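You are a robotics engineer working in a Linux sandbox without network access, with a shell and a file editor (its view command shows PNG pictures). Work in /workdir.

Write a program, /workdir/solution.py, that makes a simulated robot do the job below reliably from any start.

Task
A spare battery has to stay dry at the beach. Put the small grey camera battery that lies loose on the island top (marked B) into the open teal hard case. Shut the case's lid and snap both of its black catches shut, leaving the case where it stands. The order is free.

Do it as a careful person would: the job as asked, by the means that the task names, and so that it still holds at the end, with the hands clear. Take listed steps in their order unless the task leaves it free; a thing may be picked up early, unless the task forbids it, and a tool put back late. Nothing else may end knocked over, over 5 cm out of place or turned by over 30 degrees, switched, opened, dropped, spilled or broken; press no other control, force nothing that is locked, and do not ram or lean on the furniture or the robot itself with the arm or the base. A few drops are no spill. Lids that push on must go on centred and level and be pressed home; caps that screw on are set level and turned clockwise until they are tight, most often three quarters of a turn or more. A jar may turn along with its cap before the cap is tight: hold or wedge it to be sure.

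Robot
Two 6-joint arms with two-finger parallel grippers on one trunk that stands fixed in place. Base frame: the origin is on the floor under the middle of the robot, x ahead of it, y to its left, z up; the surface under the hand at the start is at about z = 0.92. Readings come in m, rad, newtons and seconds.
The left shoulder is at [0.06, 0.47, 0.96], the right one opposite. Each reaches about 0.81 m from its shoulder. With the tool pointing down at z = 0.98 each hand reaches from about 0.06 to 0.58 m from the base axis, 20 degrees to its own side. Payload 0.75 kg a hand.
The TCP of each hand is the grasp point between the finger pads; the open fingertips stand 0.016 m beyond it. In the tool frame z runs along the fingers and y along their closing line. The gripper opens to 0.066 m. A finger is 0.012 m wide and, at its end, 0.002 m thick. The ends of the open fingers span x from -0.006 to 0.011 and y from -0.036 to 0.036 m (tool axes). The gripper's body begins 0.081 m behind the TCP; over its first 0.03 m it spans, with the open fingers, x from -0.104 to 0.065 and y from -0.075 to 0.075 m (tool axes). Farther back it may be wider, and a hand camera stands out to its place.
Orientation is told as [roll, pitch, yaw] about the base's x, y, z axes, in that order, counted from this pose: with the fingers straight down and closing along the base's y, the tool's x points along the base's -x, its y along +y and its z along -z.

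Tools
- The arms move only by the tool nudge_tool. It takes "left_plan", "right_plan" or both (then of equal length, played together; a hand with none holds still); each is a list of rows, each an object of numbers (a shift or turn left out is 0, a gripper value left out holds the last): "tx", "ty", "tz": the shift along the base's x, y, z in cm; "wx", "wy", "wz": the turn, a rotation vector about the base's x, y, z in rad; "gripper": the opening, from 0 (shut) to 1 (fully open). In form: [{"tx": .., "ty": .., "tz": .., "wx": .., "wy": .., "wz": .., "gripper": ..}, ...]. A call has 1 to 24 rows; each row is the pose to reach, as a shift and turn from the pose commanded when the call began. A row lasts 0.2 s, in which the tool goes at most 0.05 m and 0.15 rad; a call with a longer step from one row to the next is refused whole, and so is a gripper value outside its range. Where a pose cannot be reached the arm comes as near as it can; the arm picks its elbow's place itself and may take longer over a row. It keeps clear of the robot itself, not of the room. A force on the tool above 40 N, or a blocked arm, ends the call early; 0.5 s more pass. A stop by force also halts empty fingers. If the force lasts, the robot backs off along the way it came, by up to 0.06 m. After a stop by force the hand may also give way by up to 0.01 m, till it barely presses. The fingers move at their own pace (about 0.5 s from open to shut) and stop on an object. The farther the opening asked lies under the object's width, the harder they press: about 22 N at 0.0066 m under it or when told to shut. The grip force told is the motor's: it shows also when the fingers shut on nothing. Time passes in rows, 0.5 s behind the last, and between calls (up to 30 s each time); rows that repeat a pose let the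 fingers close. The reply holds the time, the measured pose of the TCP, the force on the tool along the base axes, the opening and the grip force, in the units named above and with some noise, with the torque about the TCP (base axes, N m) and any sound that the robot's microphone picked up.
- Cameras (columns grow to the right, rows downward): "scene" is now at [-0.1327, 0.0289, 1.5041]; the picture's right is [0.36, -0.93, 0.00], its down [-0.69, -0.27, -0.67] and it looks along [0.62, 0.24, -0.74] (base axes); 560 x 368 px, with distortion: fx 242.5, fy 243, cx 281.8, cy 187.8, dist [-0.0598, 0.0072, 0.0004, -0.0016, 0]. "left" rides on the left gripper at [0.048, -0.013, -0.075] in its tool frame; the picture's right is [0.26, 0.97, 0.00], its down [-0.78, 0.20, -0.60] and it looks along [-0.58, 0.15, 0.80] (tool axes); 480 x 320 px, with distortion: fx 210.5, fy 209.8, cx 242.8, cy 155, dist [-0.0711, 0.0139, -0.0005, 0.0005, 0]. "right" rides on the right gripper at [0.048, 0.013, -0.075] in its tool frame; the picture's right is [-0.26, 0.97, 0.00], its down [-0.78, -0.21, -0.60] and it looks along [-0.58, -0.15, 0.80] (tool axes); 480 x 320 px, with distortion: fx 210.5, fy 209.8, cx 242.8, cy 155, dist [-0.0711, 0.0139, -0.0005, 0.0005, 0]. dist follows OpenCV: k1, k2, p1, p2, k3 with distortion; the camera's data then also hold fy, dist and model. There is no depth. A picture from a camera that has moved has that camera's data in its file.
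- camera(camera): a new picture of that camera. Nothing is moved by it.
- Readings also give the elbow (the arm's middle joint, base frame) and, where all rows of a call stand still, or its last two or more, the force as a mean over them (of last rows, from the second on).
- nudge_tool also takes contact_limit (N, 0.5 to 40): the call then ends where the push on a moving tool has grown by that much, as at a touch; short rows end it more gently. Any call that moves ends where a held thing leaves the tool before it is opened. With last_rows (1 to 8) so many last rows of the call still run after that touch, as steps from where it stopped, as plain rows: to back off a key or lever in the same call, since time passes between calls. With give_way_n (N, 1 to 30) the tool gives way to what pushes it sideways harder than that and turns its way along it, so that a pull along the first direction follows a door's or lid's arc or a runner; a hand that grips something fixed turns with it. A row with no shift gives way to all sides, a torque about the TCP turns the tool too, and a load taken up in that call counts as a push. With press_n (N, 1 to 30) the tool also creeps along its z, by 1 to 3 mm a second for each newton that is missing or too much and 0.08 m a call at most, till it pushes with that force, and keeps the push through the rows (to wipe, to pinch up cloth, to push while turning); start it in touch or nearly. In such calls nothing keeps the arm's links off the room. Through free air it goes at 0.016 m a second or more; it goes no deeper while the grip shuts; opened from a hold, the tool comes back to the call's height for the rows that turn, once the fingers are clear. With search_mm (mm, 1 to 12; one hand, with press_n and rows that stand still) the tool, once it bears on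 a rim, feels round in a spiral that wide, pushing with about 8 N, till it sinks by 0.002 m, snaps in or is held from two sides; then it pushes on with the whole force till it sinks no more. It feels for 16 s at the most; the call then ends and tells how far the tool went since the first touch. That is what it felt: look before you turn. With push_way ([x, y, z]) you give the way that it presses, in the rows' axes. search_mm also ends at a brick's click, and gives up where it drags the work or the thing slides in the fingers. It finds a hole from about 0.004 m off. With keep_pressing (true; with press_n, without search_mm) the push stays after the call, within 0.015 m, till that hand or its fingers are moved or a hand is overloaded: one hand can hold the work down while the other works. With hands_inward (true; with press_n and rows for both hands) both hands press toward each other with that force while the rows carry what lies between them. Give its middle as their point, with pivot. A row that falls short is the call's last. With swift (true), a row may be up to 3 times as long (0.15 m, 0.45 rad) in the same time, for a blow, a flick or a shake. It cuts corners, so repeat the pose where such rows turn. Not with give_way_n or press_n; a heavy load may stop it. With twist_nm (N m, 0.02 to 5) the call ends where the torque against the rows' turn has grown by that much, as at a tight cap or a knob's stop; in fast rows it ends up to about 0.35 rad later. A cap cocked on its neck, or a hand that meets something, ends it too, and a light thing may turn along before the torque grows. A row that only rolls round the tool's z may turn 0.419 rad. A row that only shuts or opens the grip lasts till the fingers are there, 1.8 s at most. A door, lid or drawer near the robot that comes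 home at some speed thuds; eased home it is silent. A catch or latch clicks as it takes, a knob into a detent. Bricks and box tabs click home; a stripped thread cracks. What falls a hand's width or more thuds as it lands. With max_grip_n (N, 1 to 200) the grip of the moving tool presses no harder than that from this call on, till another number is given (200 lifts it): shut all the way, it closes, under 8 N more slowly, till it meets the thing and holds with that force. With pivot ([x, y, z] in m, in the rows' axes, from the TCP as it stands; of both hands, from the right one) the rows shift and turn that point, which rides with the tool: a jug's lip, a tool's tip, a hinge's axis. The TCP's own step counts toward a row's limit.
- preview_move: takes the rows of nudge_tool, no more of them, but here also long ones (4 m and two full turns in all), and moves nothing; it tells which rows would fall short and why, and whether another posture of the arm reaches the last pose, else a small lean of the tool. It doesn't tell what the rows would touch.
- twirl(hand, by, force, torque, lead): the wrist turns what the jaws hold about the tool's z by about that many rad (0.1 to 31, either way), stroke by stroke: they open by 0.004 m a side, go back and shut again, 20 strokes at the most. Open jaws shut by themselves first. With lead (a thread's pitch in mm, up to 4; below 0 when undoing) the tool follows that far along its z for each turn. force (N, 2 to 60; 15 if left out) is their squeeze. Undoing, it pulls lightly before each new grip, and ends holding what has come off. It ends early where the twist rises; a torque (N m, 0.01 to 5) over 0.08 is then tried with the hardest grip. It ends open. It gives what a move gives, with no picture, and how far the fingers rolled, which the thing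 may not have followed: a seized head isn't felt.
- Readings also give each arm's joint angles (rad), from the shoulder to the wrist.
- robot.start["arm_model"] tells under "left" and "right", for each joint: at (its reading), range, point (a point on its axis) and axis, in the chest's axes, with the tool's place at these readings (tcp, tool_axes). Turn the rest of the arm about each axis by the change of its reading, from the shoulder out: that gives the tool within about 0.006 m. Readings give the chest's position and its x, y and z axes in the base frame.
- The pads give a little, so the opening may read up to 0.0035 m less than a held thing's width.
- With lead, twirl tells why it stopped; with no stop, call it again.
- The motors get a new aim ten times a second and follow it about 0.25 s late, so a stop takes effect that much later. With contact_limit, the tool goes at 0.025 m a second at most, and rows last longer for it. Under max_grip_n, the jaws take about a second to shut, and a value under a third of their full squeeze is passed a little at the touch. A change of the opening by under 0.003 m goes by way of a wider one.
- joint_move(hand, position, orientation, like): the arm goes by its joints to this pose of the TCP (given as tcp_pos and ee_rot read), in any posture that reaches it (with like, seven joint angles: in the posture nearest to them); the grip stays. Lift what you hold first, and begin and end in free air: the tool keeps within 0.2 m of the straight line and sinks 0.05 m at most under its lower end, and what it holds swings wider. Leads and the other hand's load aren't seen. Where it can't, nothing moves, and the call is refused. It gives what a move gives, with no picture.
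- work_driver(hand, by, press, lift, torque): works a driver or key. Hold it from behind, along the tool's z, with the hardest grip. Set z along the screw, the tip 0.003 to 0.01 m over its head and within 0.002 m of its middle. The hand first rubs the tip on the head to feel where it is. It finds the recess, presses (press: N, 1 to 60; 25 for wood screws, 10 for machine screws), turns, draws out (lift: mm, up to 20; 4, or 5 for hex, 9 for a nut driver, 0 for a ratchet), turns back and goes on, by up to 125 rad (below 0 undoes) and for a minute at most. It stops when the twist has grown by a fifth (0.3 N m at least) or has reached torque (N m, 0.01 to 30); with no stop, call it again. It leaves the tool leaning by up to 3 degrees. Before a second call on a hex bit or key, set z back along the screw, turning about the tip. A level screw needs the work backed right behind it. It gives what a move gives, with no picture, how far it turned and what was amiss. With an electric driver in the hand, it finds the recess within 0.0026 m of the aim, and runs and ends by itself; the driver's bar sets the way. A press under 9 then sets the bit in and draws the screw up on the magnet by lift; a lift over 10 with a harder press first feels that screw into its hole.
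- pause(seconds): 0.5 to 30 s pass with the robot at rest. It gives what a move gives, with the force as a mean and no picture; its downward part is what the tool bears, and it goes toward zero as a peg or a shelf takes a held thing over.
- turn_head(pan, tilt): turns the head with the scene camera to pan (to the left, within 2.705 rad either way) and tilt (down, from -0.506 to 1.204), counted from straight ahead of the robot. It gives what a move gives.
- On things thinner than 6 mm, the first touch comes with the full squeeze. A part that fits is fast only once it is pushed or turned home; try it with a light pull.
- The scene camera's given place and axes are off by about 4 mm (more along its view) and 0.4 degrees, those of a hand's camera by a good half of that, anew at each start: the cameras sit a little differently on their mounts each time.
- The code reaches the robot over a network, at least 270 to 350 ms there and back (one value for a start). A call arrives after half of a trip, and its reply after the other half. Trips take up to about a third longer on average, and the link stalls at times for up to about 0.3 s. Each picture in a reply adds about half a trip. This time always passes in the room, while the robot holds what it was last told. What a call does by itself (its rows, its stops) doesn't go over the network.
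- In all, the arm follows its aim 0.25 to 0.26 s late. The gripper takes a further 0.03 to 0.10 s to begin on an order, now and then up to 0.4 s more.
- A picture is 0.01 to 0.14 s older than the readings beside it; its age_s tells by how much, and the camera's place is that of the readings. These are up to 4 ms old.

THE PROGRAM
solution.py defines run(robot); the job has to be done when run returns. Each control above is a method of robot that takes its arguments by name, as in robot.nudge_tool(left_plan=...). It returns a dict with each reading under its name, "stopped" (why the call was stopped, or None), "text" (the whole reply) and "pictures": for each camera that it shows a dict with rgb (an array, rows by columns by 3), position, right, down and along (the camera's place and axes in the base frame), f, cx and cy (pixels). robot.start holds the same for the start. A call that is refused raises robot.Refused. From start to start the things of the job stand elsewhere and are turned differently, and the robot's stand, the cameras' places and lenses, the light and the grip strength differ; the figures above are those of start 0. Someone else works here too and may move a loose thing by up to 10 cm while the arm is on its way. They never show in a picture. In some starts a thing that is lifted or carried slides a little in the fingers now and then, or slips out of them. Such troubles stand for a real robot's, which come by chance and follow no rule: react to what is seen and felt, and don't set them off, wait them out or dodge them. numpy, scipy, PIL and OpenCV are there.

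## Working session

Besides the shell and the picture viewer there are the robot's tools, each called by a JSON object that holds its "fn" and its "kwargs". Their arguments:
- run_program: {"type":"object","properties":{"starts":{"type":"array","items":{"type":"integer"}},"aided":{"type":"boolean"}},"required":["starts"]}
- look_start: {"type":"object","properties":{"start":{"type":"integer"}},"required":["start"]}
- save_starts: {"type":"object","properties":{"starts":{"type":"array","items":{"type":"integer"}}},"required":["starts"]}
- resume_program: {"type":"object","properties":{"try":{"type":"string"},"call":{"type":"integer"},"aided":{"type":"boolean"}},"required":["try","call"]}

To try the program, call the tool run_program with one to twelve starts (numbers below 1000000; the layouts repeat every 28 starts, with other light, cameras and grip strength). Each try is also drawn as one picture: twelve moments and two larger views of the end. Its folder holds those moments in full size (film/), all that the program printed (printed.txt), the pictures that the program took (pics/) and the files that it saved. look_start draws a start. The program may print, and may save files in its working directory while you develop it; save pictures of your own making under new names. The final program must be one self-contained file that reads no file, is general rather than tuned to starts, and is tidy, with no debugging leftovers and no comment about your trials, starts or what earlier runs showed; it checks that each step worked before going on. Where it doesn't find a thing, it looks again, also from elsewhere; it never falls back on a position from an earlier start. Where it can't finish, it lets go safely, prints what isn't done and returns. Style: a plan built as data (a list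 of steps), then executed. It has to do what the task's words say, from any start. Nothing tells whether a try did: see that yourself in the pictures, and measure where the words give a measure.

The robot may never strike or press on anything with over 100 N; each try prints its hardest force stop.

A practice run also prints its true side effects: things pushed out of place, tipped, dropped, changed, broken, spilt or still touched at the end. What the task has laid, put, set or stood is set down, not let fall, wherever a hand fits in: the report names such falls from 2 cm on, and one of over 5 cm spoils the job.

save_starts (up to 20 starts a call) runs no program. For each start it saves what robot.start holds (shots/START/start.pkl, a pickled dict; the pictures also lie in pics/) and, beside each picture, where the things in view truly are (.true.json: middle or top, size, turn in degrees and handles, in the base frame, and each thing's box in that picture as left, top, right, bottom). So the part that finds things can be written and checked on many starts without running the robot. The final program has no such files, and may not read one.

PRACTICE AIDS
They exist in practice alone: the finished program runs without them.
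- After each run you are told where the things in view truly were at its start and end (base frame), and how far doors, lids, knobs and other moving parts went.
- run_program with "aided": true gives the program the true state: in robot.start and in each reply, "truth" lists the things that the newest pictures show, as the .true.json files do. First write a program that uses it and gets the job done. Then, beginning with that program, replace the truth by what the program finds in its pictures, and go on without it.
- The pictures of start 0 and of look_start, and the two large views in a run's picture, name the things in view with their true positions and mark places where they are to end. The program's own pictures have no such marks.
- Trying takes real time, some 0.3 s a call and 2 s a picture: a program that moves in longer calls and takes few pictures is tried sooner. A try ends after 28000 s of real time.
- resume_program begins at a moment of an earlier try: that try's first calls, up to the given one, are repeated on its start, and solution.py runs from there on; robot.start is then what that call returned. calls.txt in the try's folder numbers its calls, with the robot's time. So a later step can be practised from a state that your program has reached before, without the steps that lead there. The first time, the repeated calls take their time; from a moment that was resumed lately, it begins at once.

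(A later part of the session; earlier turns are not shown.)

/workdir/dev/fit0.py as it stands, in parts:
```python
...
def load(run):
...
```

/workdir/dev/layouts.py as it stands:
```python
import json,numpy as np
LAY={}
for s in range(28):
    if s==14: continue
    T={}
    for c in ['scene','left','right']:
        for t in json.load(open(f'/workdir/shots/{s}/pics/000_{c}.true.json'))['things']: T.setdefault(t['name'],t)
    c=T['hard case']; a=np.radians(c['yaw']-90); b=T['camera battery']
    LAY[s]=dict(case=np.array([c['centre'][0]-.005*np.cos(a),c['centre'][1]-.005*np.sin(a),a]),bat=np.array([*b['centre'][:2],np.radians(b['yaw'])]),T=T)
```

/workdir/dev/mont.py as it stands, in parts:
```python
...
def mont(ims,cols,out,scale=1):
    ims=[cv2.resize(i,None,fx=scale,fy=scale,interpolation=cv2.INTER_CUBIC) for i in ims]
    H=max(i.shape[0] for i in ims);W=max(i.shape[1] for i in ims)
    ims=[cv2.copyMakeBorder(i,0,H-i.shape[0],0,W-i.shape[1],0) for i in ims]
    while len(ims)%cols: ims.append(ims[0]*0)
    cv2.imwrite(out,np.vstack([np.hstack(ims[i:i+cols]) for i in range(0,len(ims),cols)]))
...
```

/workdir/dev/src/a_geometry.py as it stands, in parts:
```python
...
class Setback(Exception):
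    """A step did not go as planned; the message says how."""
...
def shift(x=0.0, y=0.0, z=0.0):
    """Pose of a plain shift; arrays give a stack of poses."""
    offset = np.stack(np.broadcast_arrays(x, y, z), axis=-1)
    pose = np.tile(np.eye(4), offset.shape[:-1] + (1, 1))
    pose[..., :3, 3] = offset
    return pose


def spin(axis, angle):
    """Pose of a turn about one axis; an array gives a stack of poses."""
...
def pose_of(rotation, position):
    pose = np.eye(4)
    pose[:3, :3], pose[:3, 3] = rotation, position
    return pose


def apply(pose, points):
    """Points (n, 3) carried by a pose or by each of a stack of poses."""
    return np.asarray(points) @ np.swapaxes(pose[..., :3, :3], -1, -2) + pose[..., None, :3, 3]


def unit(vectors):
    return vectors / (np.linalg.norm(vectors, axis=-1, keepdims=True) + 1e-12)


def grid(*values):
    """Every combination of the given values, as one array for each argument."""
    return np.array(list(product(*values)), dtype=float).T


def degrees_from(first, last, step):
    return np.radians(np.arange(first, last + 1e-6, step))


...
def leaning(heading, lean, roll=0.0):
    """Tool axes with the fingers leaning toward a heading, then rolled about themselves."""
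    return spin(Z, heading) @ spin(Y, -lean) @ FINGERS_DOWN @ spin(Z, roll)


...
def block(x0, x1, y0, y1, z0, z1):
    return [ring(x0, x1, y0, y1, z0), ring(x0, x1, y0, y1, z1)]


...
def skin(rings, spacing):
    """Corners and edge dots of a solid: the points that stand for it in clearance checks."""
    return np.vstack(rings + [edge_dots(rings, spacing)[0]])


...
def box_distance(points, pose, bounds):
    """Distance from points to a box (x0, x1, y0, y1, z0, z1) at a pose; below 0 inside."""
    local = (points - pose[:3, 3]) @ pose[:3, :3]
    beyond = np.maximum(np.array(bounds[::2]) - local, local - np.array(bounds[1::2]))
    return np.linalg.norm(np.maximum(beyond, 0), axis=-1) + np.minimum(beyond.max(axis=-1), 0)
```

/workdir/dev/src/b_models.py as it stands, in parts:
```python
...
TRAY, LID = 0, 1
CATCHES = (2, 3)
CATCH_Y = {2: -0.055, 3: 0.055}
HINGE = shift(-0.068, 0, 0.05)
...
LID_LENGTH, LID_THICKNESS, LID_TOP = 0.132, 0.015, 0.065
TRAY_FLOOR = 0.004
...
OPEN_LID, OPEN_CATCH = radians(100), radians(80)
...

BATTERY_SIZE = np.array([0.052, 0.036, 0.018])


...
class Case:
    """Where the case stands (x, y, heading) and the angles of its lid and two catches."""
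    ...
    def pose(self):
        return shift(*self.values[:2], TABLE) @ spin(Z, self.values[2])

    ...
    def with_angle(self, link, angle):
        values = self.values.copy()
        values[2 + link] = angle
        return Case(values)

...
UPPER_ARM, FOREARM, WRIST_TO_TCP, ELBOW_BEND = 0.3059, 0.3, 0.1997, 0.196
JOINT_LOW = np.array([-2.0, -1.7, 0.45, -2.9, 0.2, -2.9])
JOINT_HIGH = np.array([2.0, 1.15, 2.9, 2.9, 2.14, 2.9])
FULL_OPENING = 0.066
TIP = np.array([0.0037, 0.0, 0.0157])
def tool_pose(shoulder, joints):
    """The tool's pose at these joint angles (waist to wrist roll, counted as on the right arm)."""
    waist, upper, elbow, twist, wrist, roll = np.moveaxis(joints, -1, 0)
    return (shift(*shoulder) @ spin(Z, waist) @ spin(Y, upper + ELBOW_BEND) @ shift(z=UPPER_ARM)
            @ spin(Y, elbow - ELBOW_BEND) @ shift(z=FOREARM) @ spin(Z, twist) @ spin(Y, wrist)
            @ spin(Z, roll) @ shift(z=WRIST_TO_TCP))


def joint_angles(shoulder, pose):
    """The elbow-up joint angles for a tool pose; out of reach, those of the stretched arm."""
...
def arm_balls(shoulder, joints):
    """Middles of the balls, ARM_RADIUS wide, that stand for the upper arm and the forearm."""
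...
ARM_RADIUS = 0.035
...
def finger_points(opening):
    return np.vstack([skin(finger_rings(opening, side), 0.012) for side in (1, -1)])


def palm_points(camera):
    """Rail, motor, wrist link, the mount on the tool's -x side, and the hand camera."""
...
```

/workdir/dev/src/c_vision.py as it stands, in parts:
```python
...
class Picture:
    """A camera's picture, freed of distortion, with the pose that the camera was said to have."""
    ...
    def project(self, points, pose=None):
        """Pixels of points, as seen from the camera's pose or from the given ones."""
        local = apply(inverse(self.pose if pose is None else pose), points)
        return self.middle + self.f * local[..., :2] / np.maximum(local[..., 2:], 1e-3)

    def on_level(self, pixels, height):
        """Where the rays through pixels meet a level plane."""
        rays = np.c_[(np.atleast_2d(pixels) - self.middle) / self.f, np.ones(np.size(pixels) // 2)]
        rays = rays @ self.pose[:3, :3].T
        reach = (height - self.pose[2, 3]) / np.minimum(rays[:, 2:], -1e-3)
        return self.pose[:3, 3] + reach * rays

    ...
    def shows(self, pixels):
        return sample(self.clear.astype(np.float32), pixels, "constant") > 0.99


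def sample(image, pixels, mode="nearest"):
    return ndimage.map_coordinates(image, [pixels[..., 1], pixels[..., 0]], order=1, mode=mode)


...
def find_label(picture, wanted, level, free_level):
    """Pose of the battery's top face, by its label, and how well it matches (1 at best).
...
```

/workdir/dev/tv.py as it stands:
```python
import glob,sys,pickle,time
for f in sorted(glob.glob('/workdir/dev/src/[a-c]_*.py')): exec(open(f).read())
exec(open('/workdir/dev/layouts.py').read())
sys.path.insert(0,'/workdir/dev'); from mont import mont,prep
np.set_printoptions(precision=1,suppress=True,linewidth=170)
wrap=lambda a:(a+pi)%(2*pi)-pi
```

View /workdir/dev/m.png

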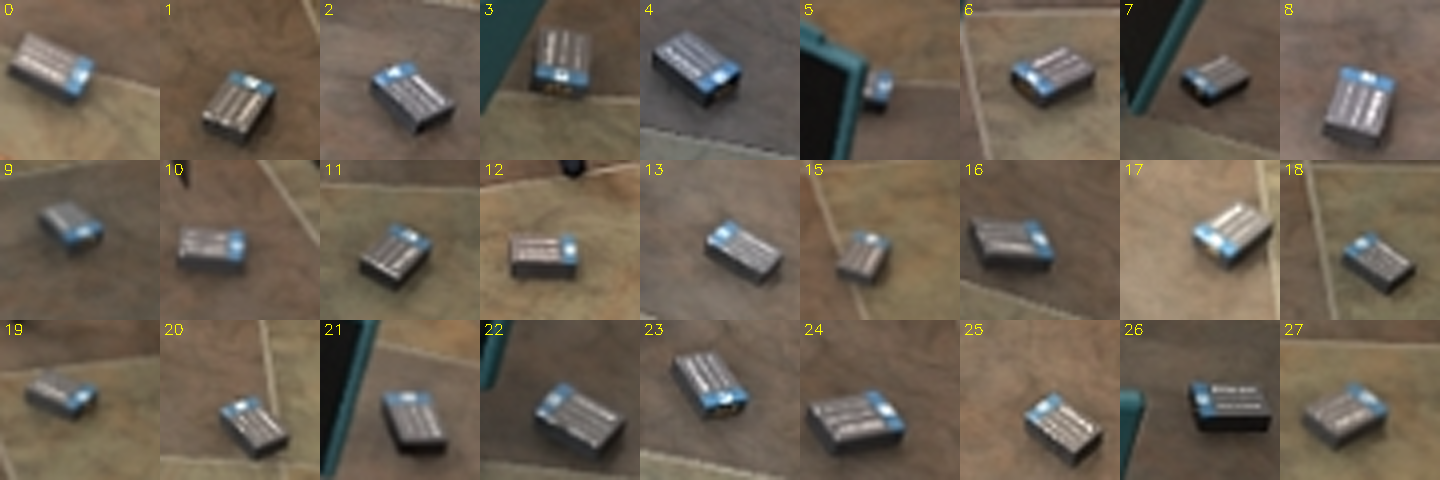

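```bash
cd /workdir && cat > /tmp/t4.py <<'E'
exec(open('dev/tv.py').read())
np.set_printoptions(precision=3)
for s,l in LAY.items():
    d=pickle.load(open(f'shots/{s}/start.pkl','rb'))
    P=Picture(d['pictures']['scene']); b=l['bat']
    t,sc=find_label(P,lambda p:np.hypot(*(p[:2]-b[:2]))<.05,.938,False)
    t2,sc2=find_label(P,lambda p:np.hypot(*(p[:2]-b[:2]))>.06 and .1<p[0]<.85 and abs(p[1])<.6,.938,False)
    blue = ndimage.gaussian_filter(P.blue, 1.0)
    peaks = ((blue == ndimage.maximum_filter(blue, 7)) & P.clear & (blue > ndimage.uniform_filter(blue, 31) + 0.02))
    px=np.argwhere(peaks)[np.argsort(-blue[peaks])][:, ::-1]; sp=P.on_level(px,.938); ok=(sp[:,0]>.1)&(sp[:,0]<.85)&(abs(sp[:,1])<.6)
    print(s,round(sc,2),round(sc2,2),np.flatnonzero(np.hypot(*(sp[ok,:2]-b[:2]).T)<.05),ok.sum())
E
python3 /tmp/t4.py
```

```text
0 0.83 0.55 [1 7] 203
1 0.87 0.52 [ 2  6 44] 298
2 0.83 0.45 [ 6  7 40] 273
3 0.82 0.55 [ 0  1 35] 266
4 0.83 0.51 [0 2] 234
5 0.51 0.53 [ 4 27 31] 253
6 0.85 0.49 [0 4] 275
7 0.82 0.66 [1 4] 194
8 0.87 0.49 [0 2] 260
9 0.78 0.53 [ 0 13] 230
10 0.79 0.53 [ 0 27] 236
11 0.87 0.57 [ 6  9 22] 215
12 0.81 0.55 [ 2 24] 270
13 0.87 0.51 [ 2 14] 185
15 0.88 0.56 [16 17 20] 207
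16 0.86 0.53 [ 2  3 19] 183
17 0.84 0.52 [0 5] 230
18 0.84 0.53 [6] 193
19 0.81 0.49 [0] 230
20 0.86 0.56 [ 5 10 23] 193
21 0.9 0.51 [18 19 30 34 41 42] 218
22 0.8 0.51 [ 5 16 35] 268
23 0.82 0.54 [0 1] 225
24 0.84 0.52 [ 5  7 39] 283
25 0.83 0.6 [5 6] 168
26 0.84 0.53 [ 0  9 34] 290
27 0.87 0.52 [ 1  3 25] 287
```

```bash
cd /workdir && cat > dev/src/d_planning.py <<'E'
# ---------------------------------------------------------------------------- choosing moves

@dataclass
class Path:
    """Tool poses for one arm, in the frame of the thing they are meant for."""
    arm: object = None
    poses: np.ndarray = None
    opening: float = 0.0
    cost: float = np.inf


def best_of(paths):
    return min([Path(), *paths], key=lambda path: path.cost)


def strain(joints):
    """Cost of postures along the last axis but one: a stretched arm, a joint at its limit."""
    room = np.minimum(joints - JOINT_LOW, JOINT_HIGH - joints).min(axis=(-1, -2))
    jump = np.abs(np.diff(joints, axis=-2)).max(axis=(-1, -2), initial=0)
    stretch = np.maximum(1.0 - joints[..., 2].min(axis=-1), 0) / 0.25
    cost = stretch ** 2 + 0.05 * np.abs(joints[..., 0, 3] + joints[..., 0, 5])
    return np.where((room > 0.1) & (jump < 0.8), cost, np.inf)


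def gap(points, boxes):
    """Least distance between each set of points and any of the boxes."""
    return np.min([box_distance(points, *box).min(axis=-1) for box in boxes], axis=0)


def body_gap(arm, joints, boxes):
    """Clearance of the arm and of the hand behind its fingers from the boxes and the table."""
    palm = apply(tool_pose(arm.shoulder, joints), arm.palm)
    balls, boxes = arm_balls(arm.shoulder, joints), boxes + [TABLE_BOX]
    return np.minimum(gap(palm, boxes), gap(balls, boxes) - ARM_RADIUS)


def tightness(clearance, least, ample):
    """Cost of a clearance: nothing when ample, growing as it shrinks, endless under the least."""
    cost = 3 * (np.maximum(ample - clearance, 0) / (ample - least)) ** 2
    return np.where(clearance < least, np.inf, cost)


def rate(arm, poses, costs, fingers, obstacles, only_best=True):
    """Add reach and clearance to the costs of candidate paths (candidates, stages, 4, 4).

    obstacles holds for each stage the boxes that the fingers and that the body must miss.
    With only_best, candidates that cannot be the best are left at an endless cost.
    """
    joints = joint_angles(arm.shoulder, poses)
    costs = costs + strain(joints)
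    order, totals = np.argsort(costs)[:np.isfinite(costs).sum()], np.full(len(costs), np.inf)
    for start in range(0, len(order), 60):
        some = order[start:start + 60]
        if only_best and costs[some[0]] >= totals.min():
            break
        crowding = np.zeros(len(some))
        for stage, (for_fingers, for_body) in reversed(list(enumerate(obstacles))):
            crowding = np.maximum(crowding, tightness(
                body_gap(arm, joints[some, stage], for_body), 0.008, 0.035) + tightness(
                gap(apply(poses[some, stage], fingers), for_fingers), 0.003, 0.016))
            some, crowding = some[np.isfinite(crowding)], crowding[np.isfinite(crowding)]
        totals[some] = costs[some] + crowding
    return totals


def choose(arm, frame, poses, costs, opening, obstacles, load=np.zeros((0, 3))):
    fingers = np.vstack([finger_points(opening), load])
    totals = rate(arm, frame @ poses, costs, fingers, obstacles)
    return Path(arm, poses[totals.argmin()], opening, totals.min())


def stages(*poses):
    return np.stack(poses, axis=-3)


def backed_off(poses, back, up=0.0):
    return shift(z=up) @ poses @ shift(z=-back)


def all_grasps():
    """Tool poses in the battery's frame that grip it, their costs and the widths gripped."""
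    turn, lean = grid(np.radians([0, 20, 90, 160, 180, 200, 270, 340]), degrees_from(-50, 50, 10))
    lengthwise = np.abs(np.sin(turn)) > 0.9
    poses = leaning(turn, lean) @ shift(*-TIP) @ shift(z=0.006)
    costs = 1.5 * lengthwise + 2 * np.sin(2 * turn) ** 2 + np.where(lean > 0, 1.5, 1) * lean ** 2
    return poses, costs, np.where(lengthwise, BATTERY_SIZE[X], BATTERY_SIZE[Y])


GRASPS, GRASP_COSTS, GRASP_WIDTHS = all_grasps()


def pick_up(grasps):
    """Stages of a grasp: two looks at the battery on the way down, then the grip."""
    return stages(backed_off(grasps, 0.06, 0.05), backed_off(grasps, 0.015, 0.025), grasps)


def rate_pick_ups(arm, case, batteries, which):
    """Costs of the given grasps (columns) on the battery in each of the given poses (rows)."""
    poses = (batteries[:, None, None] @ pick_up(GRASPS[which])).reshape(-1, 3, 4, 4)
    costs = rate(arm, poses, np.tile(GRASP_COSTS[which], len(batteries)),
                 finger_points(FULL_OPENING), [(case.boxes(), case.boxes())] * 3, only_best=False)
    return costs.reshape(len(batteries), -1)


def put_down(arm, case, grasp, frame, places, costs, height):
    """The best way to lower the gripped battery onto one of the places, from a height."""
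    index, tilt = grid(range(len(places)), degrees_from(-30, 30, 15))
    hinge = GRASPS[grasp, :3, Y]
    tipped = np.tile(np.eye(4), (len(tilt), 1, 1))
    tipped[:, :3, :3] = Rotation.from_rotvec(np.outer(tilt, hinge)).as_matrix()
    lowest = apply(tipped, BATTERY_POINTS)[..., Z].min(axis=1)
    tools = places[index.astype(int)] @ shift(z=-lowest) @ tipped @ GRASPS[grasp]
    poses = stages(*(shift(z=part * height) @ tools for part in (1, 0.5, 0)))
    return choose(arm, frame, poses, costs[index.astype(int)] + 6 * tilt ** 2,
                  min(GRASP_WIDTHS[grasp] + 0.016, FULL_OPENING),
                  [(case.boxes(), case.boxes())] * 3, apply(inverse(GRASPS[grasp]), BATTERY_POINTS))


def into_tray(arm, case, grasp):
    x, y, heading = grid([-0.02, 0, 0.02], np.arange(-0.06, 0.061, 0.03), degrees_from(0, 345, 15))
    places = shift(x, y, TRAY_FLOOR) @ spin(Z, heading)
    return put_down(arm, case, grasp, case.pose, places, 3 * np.hypot(x, y), 0.07)


def table_places(spots):
    index, heading = grid(range(len(spots)), degrees_from(0, 345, 15))
    return shift(*spots[index.astype(int)].T) @ spin(Z, heading)


def onto_table(arm, case, grasp, places, costs):
    return put_down(arm, case, grasp, np.eye(4), places, costs, 0.03)


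def handover_costs(arm, case, places):
    """For each place on the table, what it costs this arm to bring the battery on from there."""
    which = np.flatnonzero((GRASP_COSTS < 0.6) & (GRASPS[:, Y, Y] > 0.99))
    onward = [into_tray(arm, case, grasp).cost for grasp in which]
    batteries = places @ shift(z=BATTERY_SIZE[Z] / 2)
    costs = (rate_pick_ups(arm, case, batteries, which) + onward).min(axis=1).reshape(-1, 2, 12)
    return np.tile(costs.min(axis=1), 2).ravel()


def battery_trip(arms, case, battery, spots):
    """The best grasp and the way on from it: into the tray, or to where the other arm reaches.

    Returns the grasp's number, the path that puts the battery down, and whether into the tray.
    """
    everything = np.arange(len(GRASPS))
    pick_costs = {arm: rate_pick_ups(arm, case, battery[None], everything)[0] for arm in arms}
    best, best_cost = (None, Path(), False), np.inf
    for to_tray, extra in ((True, 0), (False, 3)):
        for arm, other in (arms, arms[::-1]):
            costs = pick_costs[arm] + extra
            if costs.min() >= best_cost or not (to_tray or len(spots)):
                continue
            if not to_tray:
                places = table_places(spots)
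                onward = handover_costs(other, case, places)
            for grasp in np.argsort(costs)[:24]:
                if costs[grasp] >= best_cost:
                    break
                path = (into_tray(arm, case, grasp) if to_tray
                        else onto_table(arm, case, grasp, places, onward))
                if costs[grasp] + path.cost < best_cost:
                    best, best_cost = (grasp, path, to_tray), costs[grasp] + path.cost
    return best


def lid_sweep(arm, case):
    """Shut fingers come behind the lid and carry it round its hinge until it drops."""
    y, heading, lean, roll = grid([-0.07, -0.035, 0, 0.035, 0.07], degrees_from(0, 345, 15),
                                  np.radians([0, 20, 35, 50, 65, 80]), degrees_from(0, 270, 90))
    axes, lid = leaning(heading, lean, roll), case.angle(LID)
    angles = np.linspace(lid + radians(28), max(lid - radians(50), radians(7)), 6)
    sweep = [shift(y=y) @ shift(*(HINGE @ spin(Y, -angle))[:3] @ [0.105, 0, 0, 1])
             @ axes @ shift(*-TIP) for angle in angles]
    against = np.maximum(-axes[:, :3, Z] @ [np.sin(lid), 0, -np.cos(lid)], 0)
    costs = 12 * against ** 2 + 0.5 * lean ** 2 + 5 * np.abs(y)
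    tray = case.boxes(without=[LID])
    obstacles = [(case.boxes(), case.boxes())] * 2 + [
        (tray, tray + [box for lower in np.arange(min(lid, angle), 0, -0.3)
                       for box in case.with_angle(LID, lower).boxes(without=(TRAY,) + CATCHES)[::2]])
        for angle in angles[1:]]
    return choose(arm, case.pose, stages(backed_off(sweep[0], 0.05), *sweep), costs, 0.0, obstacles)


def catch_lift(arm, case, link, opening):
    """The lower of the open fingers slides under a catch from its side, and rises past it."""
    side, slant, lean, roll = grid([1, -1], degrees_from(-15, 45, 7.5), degrees_from(40, 55, 5),
                                   [pi / 2, -pi / 2])
    axes = leaning(side * (pi / 2 + slant), lean, roll)
    lower_tip = TIP + np.outer(np.sign(-axes[:, Z, Y]), [0, opening / 2, 0])
    under = (shift(0.104 - 0.004 * np.sin(slant), CATCH_Y[link] + 0.002 * side, 0.008)
             @ axes @ shift(*-lower_tip.T))
    poses = stages(backed_off(under, 0.07, 0.03), backed_off(under, 0.04), under,
                   shift(z=0.03) @ under, shift(z=0.06) @ under)
    camera_faces_case = axes[:, X, X] > 0
    costs = 3 * (lean - radians(55)) ** 2 + slant ** 2 + 1.0 * ~camera_faces_case
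    obstacles = [(case.boxes(), case.boxes())] * 2 + [(case.boxes([link]), case.boxes())] * 3
    return choose(arm, case.pose, poses, costs, opening, obstacles)


PINCH_WIDTHS = np.arange(FULL_OPENING, 0.02, -0.005)


def pinching(pose, width):
    """The tool's pose at a narrower opening, with the finger on the lid still in its place."""
    outward = np.sign(pose[..., X, Y])
    return pose @ shift(y=outward * (width - FULL_OPENING) / 2)


def catch_pinch(arm, case, link):
    """One fingertip stands on the lid while the other presses the raised catch home."""
    slant, dip, lean, roll = grid(degrees_from(-25, 25, 12.5), np.radians([16, 22, 30]),
                                  degrees_from(-45, 45, 7.5), [pi / 2, -pi / 2])
    axes = spin(Z, slant) @ spin(Y, dip) @ spin(X, lean)
    y = CATCH_Y[link] - apply(axes, [[0.04, 0, 0.012]])[:, 0, Y]
    standing = (shift(0.048, y, LID_TOP + 0.005 * np.abs(np.sin(lean))) @ axes
                @ shift(x=FULL_OPENING / 2) @ FINGERS_DOWN @ spin(Z, roll) @ shift(*-TIP))
    poses = stages(backed_off(standing, 0.05, 0.04), backed_off(standing, 0.0, 0.02), standing)
    camera_below = np.maximum(-standing[:, Z, X], 0)
    costs = 6 * slant ** 2 + 3 * lean ** 2 + 10 * (dip - radians(19)) ** 2 + camera_below
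    others = [box for other in CATCHES if other != link
              for box in case.boxes(without=(TRAY, LID, link))]
    return choose(arm, case.pose, poses, costs, FULL_OPENING, [(others, case.boxes())] * 3)


def route(arm, goal, boxes, fingers, loaded):
    """Joint angles that lead to a goal clear of the boxes; low over the table when loaded."""
    ends = np.array([arm.joints, goal])
    tools = tool_pose(arm.shoulder, ends)
    outward = unit((tools[:, :3, 3] - arm.shoulder) * [1, 1, 0])
    first, second, height = grid([0, 0.08, 0.16, 0.26], [0, 0.08, 0.16, 0.26],
                                 [0, 0.06, 0.09, 0.13, 0.18, 0.24, 0.3])
    corners = [np.tile(ends[0], (len(height), 1))]
    for tool, way, inward in zip(tools, outward, (first, second)):
        rise = np.maximum(TABLE + height - tool[Z, 3], 0)
        corners.append(joint_angles(
            arm.shoulder, shift(-inward * way[X], -inward * way[Y], rise) @ tool))
    corners = np.stack(corners + [np.tile(goal, (len(height), 1))], axis=1)
    corners[:, 1:3] = np.clip(corners[:, 1:3], JOINT_LOW + 0.05, JOINT_HIGH - 0.05)
    joints = np.concatenate([np.linspace(corners[:, leg], corners[:, leg + 1], count, axis=1)[:, 1:]
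                             for leg, count in enumerate((6, 15, 6))], axis=1)
    places = tool_pose(arm.shoulder, joints)[..., :3, 3]
    costs = (3 * np.linalg.norm(np.diff(places, axis=1), axis=-1).sum(axis=1)
             + 10 * loaded * (places[..., Z].max(axis=1) - TABLE))

    def clearance(postures):
        tips = apply(tool_pose(arm.shoulder, postures), fingers)
        table = tips[..., Z].min(axis=-1) - TABLE + 0.015
        return np.minimum(np.minimum(gap(tips, boxes), table), body_gap(arm, postures, boxes))

    least = min(clearance(ends).min() - 0.003, 0.015)
    best, best_cost = None, np.inf
    for index in np.argsort(costs):
        if costs[index] >= best_cost:
            break
        cost = costs[index] + 2 * tightness(clearance(joints[index]), least, 0.045).mean()
        if cost < best_cost:
            best, best_cost = corners[index, 1:], cost
    if best is None:
        raise Setback("there is no clear way for the arm")
    return best


E
python3 - <<'E'
import re
p='/workdir/dev/src/b_models.py'; s=open(p).read()
s=s.replace('''BATTERY_SIZE = np.array([0.052, 0.036, 0.018])
''','''TABLE_BOX = (shift(z=TABLE), (-2, 2, -2, 2, -1, 0))
BATTERY_SIZE = np.array([0.052, 0.036, 0.018])
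BATTERY_POINTS = skin(block(*np.outer(BATTERY_SIZE, [-0.5, 0.5]).ravel()), 0.018)
''')
s=s.replace("JOINT_LOW = np.array([-2.0, -1.7, 0.45, -2.9, 0.2, -2.9])\nJOINT_HIGH = np.array([2.0, 1.15, 2.9, 2.9, 2.14, 2.9])","JOINT_LOW = np.array([-2.0, -1.7, 0.47, -2.95, 0.15, -2.95])\nJOINT_HIGH = np.array([2.0, 1.15, 2.9, 2.95, 2.15, 2.95])")
open(p,'w').write(s)
E
cat > dev/tp.py <<'E'
import glob,sys,pickle,time
for f in sorted(glob.glob('/workdir/dev/src/[a-d]_*.py')): exec(open(f).read())
exec(open('/workdir/dev/layouts.py').read())
np.set_printoptions(precision=2,suppress=True,linewidth=170)
class FA:
    def __init__(s,side):
        s.side=side; s.shoulder=np.array([.06,.47 if side=='left' else -.47,.96]); d=pickle.load(open('/workdir/shots/0/start.pkl','rb'))
        tool=pose_of(Rotation.from_euler('xyz',d[side+'_ee_rot']).as_matrix(),d[side+'_tcp_pos'])@FINGERS_DOWN
        s.mount=inverse(tool)@Picture(d['pictures'][side]).pose; s.palm=palm_points(s.mount)
ARMS=[FA('left'),FA('right')]
def desc(p,frame):
    if not np.isfinite(p.cost): return '   -- none --          '
    T=p.poses[-1]; z=T[:3,2]; q=joint_angles(p.arm.shoulder,frame@p.poses)
    return '%s c%4.1f h%4.0f l%2.0f e%.2f o%2.0f'%(p.arm.side[0].upper(),p.cost,np.degrees(np.arctan2(z[1],z[0])),np.degrees(np.arccos(-z[2])),q[:,2].min(),p.opening*1e3)
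E
cat > /tmp/p1.py <<'E'
exec(open('/workdir/dev/tp.py').read())
for s,l in LAY.items():
    t=time.time()
    case=Case(np.r_[l['case'],OPEN_LID,OPEN_CATCH,OPEN_CATCH])
    out=[desc(best_of(lid_sweep(a,case) for a in ARMS),case.pose)]; t1=time.time()
    case=case.with_angle(LID,0)
    for k in CATCHES:
        out.append(desc(best_of(catch_lift(a,case,k,o) for a in ARMS for o in (.045,.066)),case.pose))
    for k in CATCHES:
        out.append(desc(best_of(catch_pinch(a,case.with_angle(k,.6),k) for a in ARMS),case.pose))
    print('%2d'%s,' | '.join(out),'%.1f %.1f'%(t1-t,time.time()-t1))
E
python3 /tmp/p1.py
```

```text
 0 L c 0.1 h -30 l20 e1.00 o 0 |    -- none --           | L c 1.4 h -90 l45 e1.07 o66 | L c 3.8 h -85 l40 e0.81 o66 | L c 1.7 h -97 l40 e1.05 o66 0.1 0.1
 1 L c 0.5 h  60 l35 e1.01 o 0 | L c 0.6 h  98 l45 e2.01 o66 | R c 0.2 h -98 l50 e1.78 o45 | L c 0.0 h 180 l16 e1.12 o66 | R c 0.1 h 180 l16 e1.08 o66 0.2 0.4
 2 L c 1.0 h  75 l65 e1.04 o 0 | L c 0.2 h  98 l50 e2.25 o45 | R c 0.2 h -98 l50 e1.09 o45 | L c 0.1 h 180 l16 e1.56 o66 | L c 0.1 h 180 l16 e1.06 o66 0.1 0.4
 3 R c 0.1 h  30 l20 e1.01 o 0 | R c 2.0 h  82 l55 e0.93 o66 | L c 0.3 h -90 l50 e1.31 o66 | R c 2.8 h  85 l40 e0.89 o66 | L c 1.3 h-103 l34 e0.98 o66 0.2 0.2
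 4 L c 0.6 h  75 l35 e0.97 o 0 | L c 0.2 h  90 l55 e2.18 o66 | L c 2.2 h 128 l45 e1.64 o45 | L c 0.1 h 180 l16 e1.28 o66 | L c 0.5 h 148 l23 e1.05 o66 0.1 0.2
 5 R c 0.6 h -75 l35 e0.96 o 0 | L c 0.2 h  98 l50 e1.78 o45 | L c 0.2 h -98 l50 e1.17 o45 | L c 0.1 h 180 l16 e1.67 o66 | L c 0.1 h 180 l16 e1.54 o66 0.3 0.3
 6 R c 0.5 h -60 l35 e1.09 o 0 | L c 0.8 h 112 l50 e0.95 o45 | L c 0.2 h -98 l50 e1.04 o45 | L c 0.1 h 180 l22 e1.17 o66 | L c 0.1 h 180 l16 e1.07 o66 0.2 0.3
 7 R c 1.3 h -75 l80 e0.99 o 0 | L c 2.2 h-128 l45 e1.90 o45 | L c 0.2 h -98 l50 e1.99 o45 | L c 0.1 h 180 l16 e1.10 o66 | L c 0.1 h 180 l16 e1.49 o66 0.1 0.2
 8 R c 0.4 h -15 l50 e1.19 o 0 | L c 2.2 h-128 l45 e1.59 o45 | L c 0.2 h -98 l50 e2.02 o45 | L c 0.4 h-144 l26 e1.11 o66 | L c 0.1 h 180 l16 e1.19 o66 0.2 0.2
 9 L c 0.2 h  30 l35 e1.06 o 0 | R c 0.2 h  98 l50 e1.66 o45 | R c 2.2 h 128 l45 e1.34 o45 | R c 0.1 h 180 l22 e0.98 o66 | R c 0.6 h 132 l31 e0.99 o66 0.2 0.2
10 L c 1.3 h  90 l65 e1.09 o 0 | L c 0.2 h  98 l50 e1.25 o45 | R c 0.2 h -98 l50 e1.37 o45 | R c 0.1 h 180 l22 e1.14 o66 | R c 0.1 h 180 l16 e1.17 o66 0.2 0.4
11 L c 0.4 h -60 l35 e1.00 o 0 | L c 2.3 h-128 l55 e1.62 o66 | L c 0.9 h-105 l45 e2.08 o45 | L c 0.5 h-144 l26 e0.98 o66 | L c 0.0 h 180 l16 e1.20 o66 0.2 0.2
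12 R c 0.1 h  30 l20 e0.98 o 0 | R c 5.3 h  75 l55 e0.66 o66 | L c 0.2 h -98 l50 e1.31 o45 | R c 4.5 h  80 l47 e0.71 o66 | L c 1.5 h-110 l40 e1.09 o66 0.2 0.2
13 L c 1.3 h  90 l65 e1.14 o 0 | L c 0.2 h  98 l50 e1.98 o45 | R c 0.2 h -98 l50 e0.95 o45 | L c 0.1 h 180 l16 e1.12 o66 | L c 0.4 h 144 l26 e1.04 o66 0.1 0.3
15 R c 2.3 h -60 l80 e0.78 o 0 | L c 2.2 h-128 l45 e1.58 o45 | L c 0.2 h -98 l50 e1.43 o45 | L c 0.1 h 180 l22 e0.96 o66 | L c 0.1 h 180 l16 e1.07 o66 0.1 0.2
16 L c 0.5 h  60 l35 e1.20 o 0 | L c 0.6 h  98 l45 e2.04 o66 | L c 2.4 h 112 l40 e1.46 o66 | L c 0.0 h 180 l16 e1.15 o66 | L c 0.6 h 144 l26 e0.91 o66 0.1 0.2
17 L c 0.1 h  30 l20 e0.98 o 0 | L c 1.0 h  90 l40 e1.36 o66 | L c 6.0 h  98 l45 e0.84 o66 | L c 0.9 h 111 l27 e1.00 o66 | L c 2.6 h  97 l40 e0.90 o66 0.1 0.2
18 L c 0.6 h  75 l35 e0.99 o 0 | L c 0.3 h  90 l50 e2.01 o66 | R c 0.2 h -98 l50 e1.52 o45 | L c 0.0 h 180 l16 e1.05 o66 | R c 0.1 h 180 l22 e0.98 o66 0.1 0.4
19 L c 0.8 h  75 l50 e1.03 o 0 | L c 0.2 h  90 l55 e1.93 o66 | R c 0.2 h -98 l50 e1.25 o45 | L c 0.2 h 161 l23 e1.09 o66 | R c 0.2 h-161 l23 e0.97 o66 0.1 0.4
20 L c 0.3 h -45 l35 e0.95 o 0 | L c 2.3 h-128 l55 e1.00 o66 | L c 0.3 h -90 l50 e1.83 o66 | L c 1.2 h-116 l34 e0.90 o66 | L c 0.4 h-136 l22 e1.10 o66 0.1 0.2
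21 R c 1.2 h -75 l65 e0.89 o 0 | L c 0.2 h  98 l50 e2.01 o45 | R c 0.2 h -98 l50 e1.24 o45 | L c 0.1 h 180 l16 e1.69 o66 | L c 0.1 h 180 l16 e1.45 o66 0.1 0.4
22 R c 0.7 h -60 l50 e1.02 o 0 | L c 0.4 h 105 l50 e1.03 o45 | L c 0.2 h -98 l50 e1.70 o45 | L c 0.1 h 180 l16 e1.38 o66 | L c 0.1 h 180 l16 e1.55 o66 0.4 0.2
23 R c 0.8 h -75 l50 e1.05 o 0 | L c 0.2 h  98 l50 e1.59 o45 | R c 0.2 h -98 l50 e1.51 o45 | L c 0.1 h 180 l16 e1.31 o66 | L c 0.1 h 180 l16 e1.03 o66 0.2 0.4
24 L c 0.1 h  30 l20 e1.25 o 0 | R c 0.2 h  98 l50 e1.45 o45 | R c 2.3 h 128 l45 e0.92 o45 | R c 0.3 h 144 l26 e0.99 o66 | R c 1.7 h 131 l41 e0.85 o66 0.2 0.3
25    -- none --           | L c 0.2 h  98 l50 e1.29 o45 | L c 1.4 h-120 l50 e0.86 o45 | L c 0.1 h 180 l16 e1.11 o66 | L c 0.1 h 180 l22 e1.10 o66 0.1 0.2
26 L c 0.1 h   0 l20 e1.01 o 0 | L c 3.5 h-105 l40 e0.74 o66 | L c 1.4 h -90 l45 e1.45 o66 | L c 2.1 h-103 l34 e0.78 o66 | L c 0.9 h-111 l27 e1.05 o66 0.2 0.2
27 L c 0.5 h  30 l50 e1.01 o 0 | R c 0.2 h  98 l50 e1.63 o45 | R c 2.2 h 128 l45 e1.58 o45 | R c 0.1 h 180 l16 e1.10 o66 | R c 0.2 h 161 l23 e1.00 o66 0.2 0.2
```

```bash
cd /workdir && python3 - <<'E'
p='/workdir/dev/src/d_planning.py'; s=open(p).read()
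a=s.index('def lid_sweep'); b=s.index('def catch_lift')
s=s[:a]+'''def lid_sweep(arm, case, by_edge):
    """Shut fingers carry the lid round its hinge until it drops.

    They push on its back or, by_edge, reach over from the front and draw it along by its top edge.
    """
    lid = case.angle(LID)
    last = max(lid - radians(50), radians(7))
    if by_edge:
        y, heading, lean, roll = grid([-0.085, 0.085], degrees_from(150, 210, 10),
                                      degrees_from(40, 70, 5), [0, pi])
        axes, costs = leaning(heading, lean, roll), 2 + lean ** 2
        upward = axes[:, :3, X] * np.sign(axes[:, Z, X, None])
        offset, radius = 0.022 * axes[:, :3, Z] + 0.005 * upward, LID_LENGTH
        angles = np.linspace(lid + radians(5), last, 6)
    else:
        y, heading, lean, roll = grid([-0.07, -0.035, 0, 0.035, 0.07], degrees_from(0, 345, 15),
                                      np.radians([0, 20, 35, 50, 65, 80]), degrees_from(0, 270, 90))
        axes, offset, radius = leaning(heading, lean, roll), np.zeros(3), 0.105
        against = np.maximum(-axes[:, :3, Z] @ [np.sin(lid), 0, -np.cos(lid)], 0)
        costs = 12 * against ** 2 + 0.5 * lean ** 2 + 5 * np.abs(y)
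        angles = np.linspace(lid + radians(28), last, 6)
    hand = shift(y=y) @ shift(*offset.T) @ axes @ shift(*-TIP)
    sweep = [HINGE @ shift(radius * np.cos(a), 0, radius * np.sin(a)) @ hand for a in angles]
    ready = shift(z=0.03 * by_edge) @ sweep[0]
    tray = case.boxes(without=[LID])
    obstacles = [(case.boxes(), case.boxes())] * 2 + [
        (tray, tray + [box for lower in np.arange(min(lid, angle), 0, -0.3)
                       for box in case.with_angle(LID, lower).boxes((TRAY,) + CATCHES)[::2]])
        for angle in angles]
    poses = stages(backed_off(ready, 0.05, 0.02), ready, *sweep)
    return choose(arm, case.pose, poses, costs, 0.0, obstacles)


'''+s[b:]
s=s.replace("degrees_from(-15, 45, 7.5), degrees_from(40, 55, 5)","degrees_from(-22.5, 45, 7.5), degrees_from(35, 55, 5)")
open(p,'w').write(s)
E
cat > /tmp/p1.py <<'E'
exec(open('/workdir/dev/tp.py').read())
for s,l in LAY.items():
    t=time.time()
    case=Case(np.r_[l['case'],OPEN_LID,OPEN_CATCH,OPEN_CATCH])
    out=[desc(best_of(lid_sweep(a,case,e) for a in ARMS),case.pose) for e in (0,1)]; t1=time.time()
    case=case.with_angle(LID,0)
    for k in CATCHES:
        out.append(desc(best_of(catch_lift(a,case.with_angle(5-k,0),k,o) for a in ARMS for o in (.045,.066)),case.pose))
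    print('%2d'%s,' | '.join(out),'%.1f %.1f'%(t1-t,time.time()-t1))
E
python3 /tmp/p1.py
```

```text
 0 L c 0.1 h -30 l20 e1.00 o 0 |    -- none --           | L c 5.3 h -98 l55 e0.63 o45 | L c 1.4 h -90 l45 e1.07 o66 0.2 0.1
 1 L c 0.6 h  60 l35 e1.04 o 0 | L c 2.6 h 170 l40 e1.14 o 0 | L c 0.6 h  98 l45 e2.01 o66 | R c 0.2 h -98 l50 e1.78 o45 0.3 0.4
 2 L c 1.0 h  75 l65 e0.97 o 0 | L c 2.6 h 170 l40 e1.25 o 0 | L c 0.2 h  98 l50 e2.25 o45 | R c 0.2 h -98 l50 e1.09 o45 0.2 0.3
 3 R c 0.1 h  30 l20 e1.01 o 0 | L c 4.0 h-150 l60 e0.80 o 0 | R c 2.0 h  82 l55 e0.93 o66 | L c 0.3 h -90 l50 e1.31 o66 0.3 0.2
 4 L c 0.8 h  75 l50 e1.17 o 0 | L c 2.6 h 170 l40 e1.14 o 0 | L c 0.2 h  90 l55 e2.18 o66 | L c 1.3 h 112 l45 e1.65 o66 0.2 0.2
 5 R c 0.7 h -60 l50 e0.94 o 0 | L c 2.8 h 160 l45 e1.07 o 0 | L c 0.2 h  98 l50 e1.78 o45 | L c 0.2 h -98 l50 e1.17 o45 0.6 0.3
 6 R c 0.5 h -60 l35 e1.08 o 0 | R c 4.7 h-150 l55 e0.70 o 0 | L c 0.8 h 112 l50 e0.95 o45 | L c 0.2 h -98 l50 e1.04 o45 0.2 0.3
 7 R c 1.3 h -75 l80 e0.99 o 0 | L c 2.7 h-150 l45 e1.04 o 0 | L c 1.3 h-112 l45 e1.81 o66 | L c 0.2 h -98 l50 e1.99 o45 0.2 0.2
 8 R c 0.4 h -15 l50 e1.19 o 0 | L c 2.5 h-150 l40 e0.95 o 0 | L c 1.3 h-112 l45 e1.56 o66 | L c 0.2 h -98 l50 e2.02 o45 0.3 0.2
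 9 L c 0.2 h  30 l35 e1.06 o 0 | R c 3.5 h 150 l60 e0.91 o 0 | R c 0.2 h  98 l50 e1.66 o45 | R c 1.3 h 112 l45 e1.25 o66 0.2 0.2
10 L c 1.3 h  90 l65 e1.09 o 0 | L c 6.2 h 150 l65 e0.72 o 0 | L c 0.2 h  98 l50 e1.25 o45 | R c 0.2 h -98 l50 e1.37 o45 0.2 0.3
11 L c 0.6 h -60 l35 e0.90 o 0 | L c 2.5 h-150 l40 e1.35 o 0 | L c 1.3 h-112 l45 e1.58 o66 | L c 0.9 h-105 l45 e2.08 o45 0.3 0.2
12 R c 0.1 h  30 l20 e0.98 o 0 | L c 3.7 h-150 l60 e0.86 o 0 | R c 5.3 h  75 l55 e0.66 o66 | L c 0.2 h -98 l50 e1.31 o45 0.2 0.1
13 L c 1.3 h  90 l65 e1.13 o 0 | L c 2.8 h 160 l45 e1.05 o 0 | L c 0.2 h  98 l50 e1.98 o45 | R c 0.2 h -98 l50 e0.95 o45 0.2 0.3
15 R c 2.3 h -60 l80 e0.78 o 0 | L c 5.6 h-150 l70 e0.80 o 0 | L c 1.3 h-112 l45 e1.42 o66 | L c 0.2 h -98 l50 e1.43 o45 0.2 0.2
16 L c 0.5 h  60 l35 e1.12 o 0 | L c 2.6 h 170 l40 e1.21 o 0 | L c 0.6 h  98 l45 e2.04 o66 | L c 1.3 h 112 l45 e1.55 o66 0.2 0.2
17 L c 0.2 h  30 l20 e0.92 o 0 | L c 2.6 h 150 l40 e1.00 o 0 | L c 1.0 h  90 l40 e1.36 o66 | L c 2.7 h 105 l45 e0.78 o45 0.2 0.2
18 L c 0.8 h  75 l50 e1.21 o 0 | L c 2.6 h 160 l40 e1.11 o 0 | L c 0.3 h  90 l50 e2.01 o66 | R c 0.2 h -98 l50 e1.52 o45 0.3 0.4
19 L c 0.8 h  75 l50 e0.95 o 0 | L c 2.7 h 150 l40 e0.96 o 0 | L c 0.2 h  90 l55 e1.93 o66 | R c 0.2 h -98 l50 e1.25 o45 0.2 0.4
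20 L c 0.4 h -60 l35 e1.23 o 0 | L c 2.5 h-150 l40 e1.14 o 0 | L c 1.3 h-112 l45 e1.08 o66 | L c 0.3 h -90 l50 e1.83 o66 0.2 0.2
21 R c 1.2 h -75 l65 e0.89 o 0 | L c 2.6 h 150 l40 e1.05 o 0 | L c 0.2 h  98 l50 e2.01 o45 | R c 0.2 h -98 l50 e1.24 o45 0.3 0.4
22 R c 0.7 h -60 l50 e1.02 o 0 | L c 3.0 h-150 l50 e0.96 o 0 | L c 0.4 h 105 l50 e1.03 o45 | L c 0.2 h -98 l50 e1.70 o45 0.5 0.2
23 R c 0.8 h -75 l50 e1.03 o 0 | R c 3.4 h-150 l55 e0.92 o 0 | L c 0.2 h  98 l50 e1.59 o45 | R c 0.2 h -98 l50 e1.51 o45 0.4 0.4
24 L c 0.1 h  30 l20 e1.25 o 0 | R c 5.5 h 150 l70 e0.83 o 0 | R c 0.2 h  98 l50 e1.45 o45 | R c 1.6 h 112 l50 e0.98 o66 0.2 0.2
25    -- none --           | L c 7.4 h 150 l70 e0.72 o 0 | L c 0.2 h  98 l50 e1.29 o45 | L c 1.3 h 112 l45 e1.44 o66 0.1 0.2
26 L c 0.1 h -30 l20 e1.19 o 0 | L c 2.5 h-150 l40 e1.07 o 0 | L c 1.6 h-105 l50 e0.90 o66 | L c 1.4 h -90 l45 e1.45 o66 0.3 0.2
27 L c 0.5 h  30 l50 e1.01 o 0 | R c 3.7 h 150 l60 e0.85 o 0 | R c 0.2 h  98 l50 e1.63 o45 | R c 1.3 h 112 l45 e1.46 o66 0.3 0.2
```

```bash
cd /workdir && cat > /tmp/t5.py <<'E'
exec(open('dev/tv.py').read())
def bare_spots(picture, battery):
    cell = 0.005
    x, y = np.mgrid[0.15:0.8:cell, -0.45:0.45:cell]
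    points = np.stack([x, y, np.full_like(x, TABLE)], axis=-1)
    pixels = picture.project(points.reshape(-1, 3)).reshape(x.shape + (2,))
    red, green, blue = (sample(picture.rgb[..., k], pixels) for k in range(3))
    distance = np.hypot(x - battery[0], y - battery[1])
    around = (distance > 0.05) & (distance < 0.15) & picture.shows(pixels)
    grey, redness = np.log(red + green + blue + 30), (red - green) / (red + green + blue + 30)
    bare = (picture.shows(pixels) & (np.abs(redness - np.median(redness[around])) < 0.07)
            & (np.abs(grey - np.median(grey[around])) < 0.6)) | (distance < 0.05)
    labels = ndimage.label(ndimage.binary_opening(bare, iterations=2))[0]
    room = cell * ndimage.distance_transform_edt(labels == labels.flat[distance.argmin()])
    return np.stack([blue,green,red],-1), room, redness - np.median(redness[around])
ims=[]
for s,l in LAY.items():
    d=pickle.load(open(f'shots/{s}/start.pkl','rb'))
    P=Picture(d['pictures']['scene'])
    im,room,r=bare_spots(P,l['bat'])
    im=im.clip(0,255).astype(np.uint8); im[room==0]//=3; im[room==0,0]+=100; im[room>.045,1]=220
    im=im[::-1,::-1].copy(); cv2.putText(im,str(s),(2,12),0,.4,(0,255,255),1); ims.append(im)
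mont(ims,6,'dev/m.png',1.4)
E
python3 /tmp/t5.py
```

```text
(no output)
```

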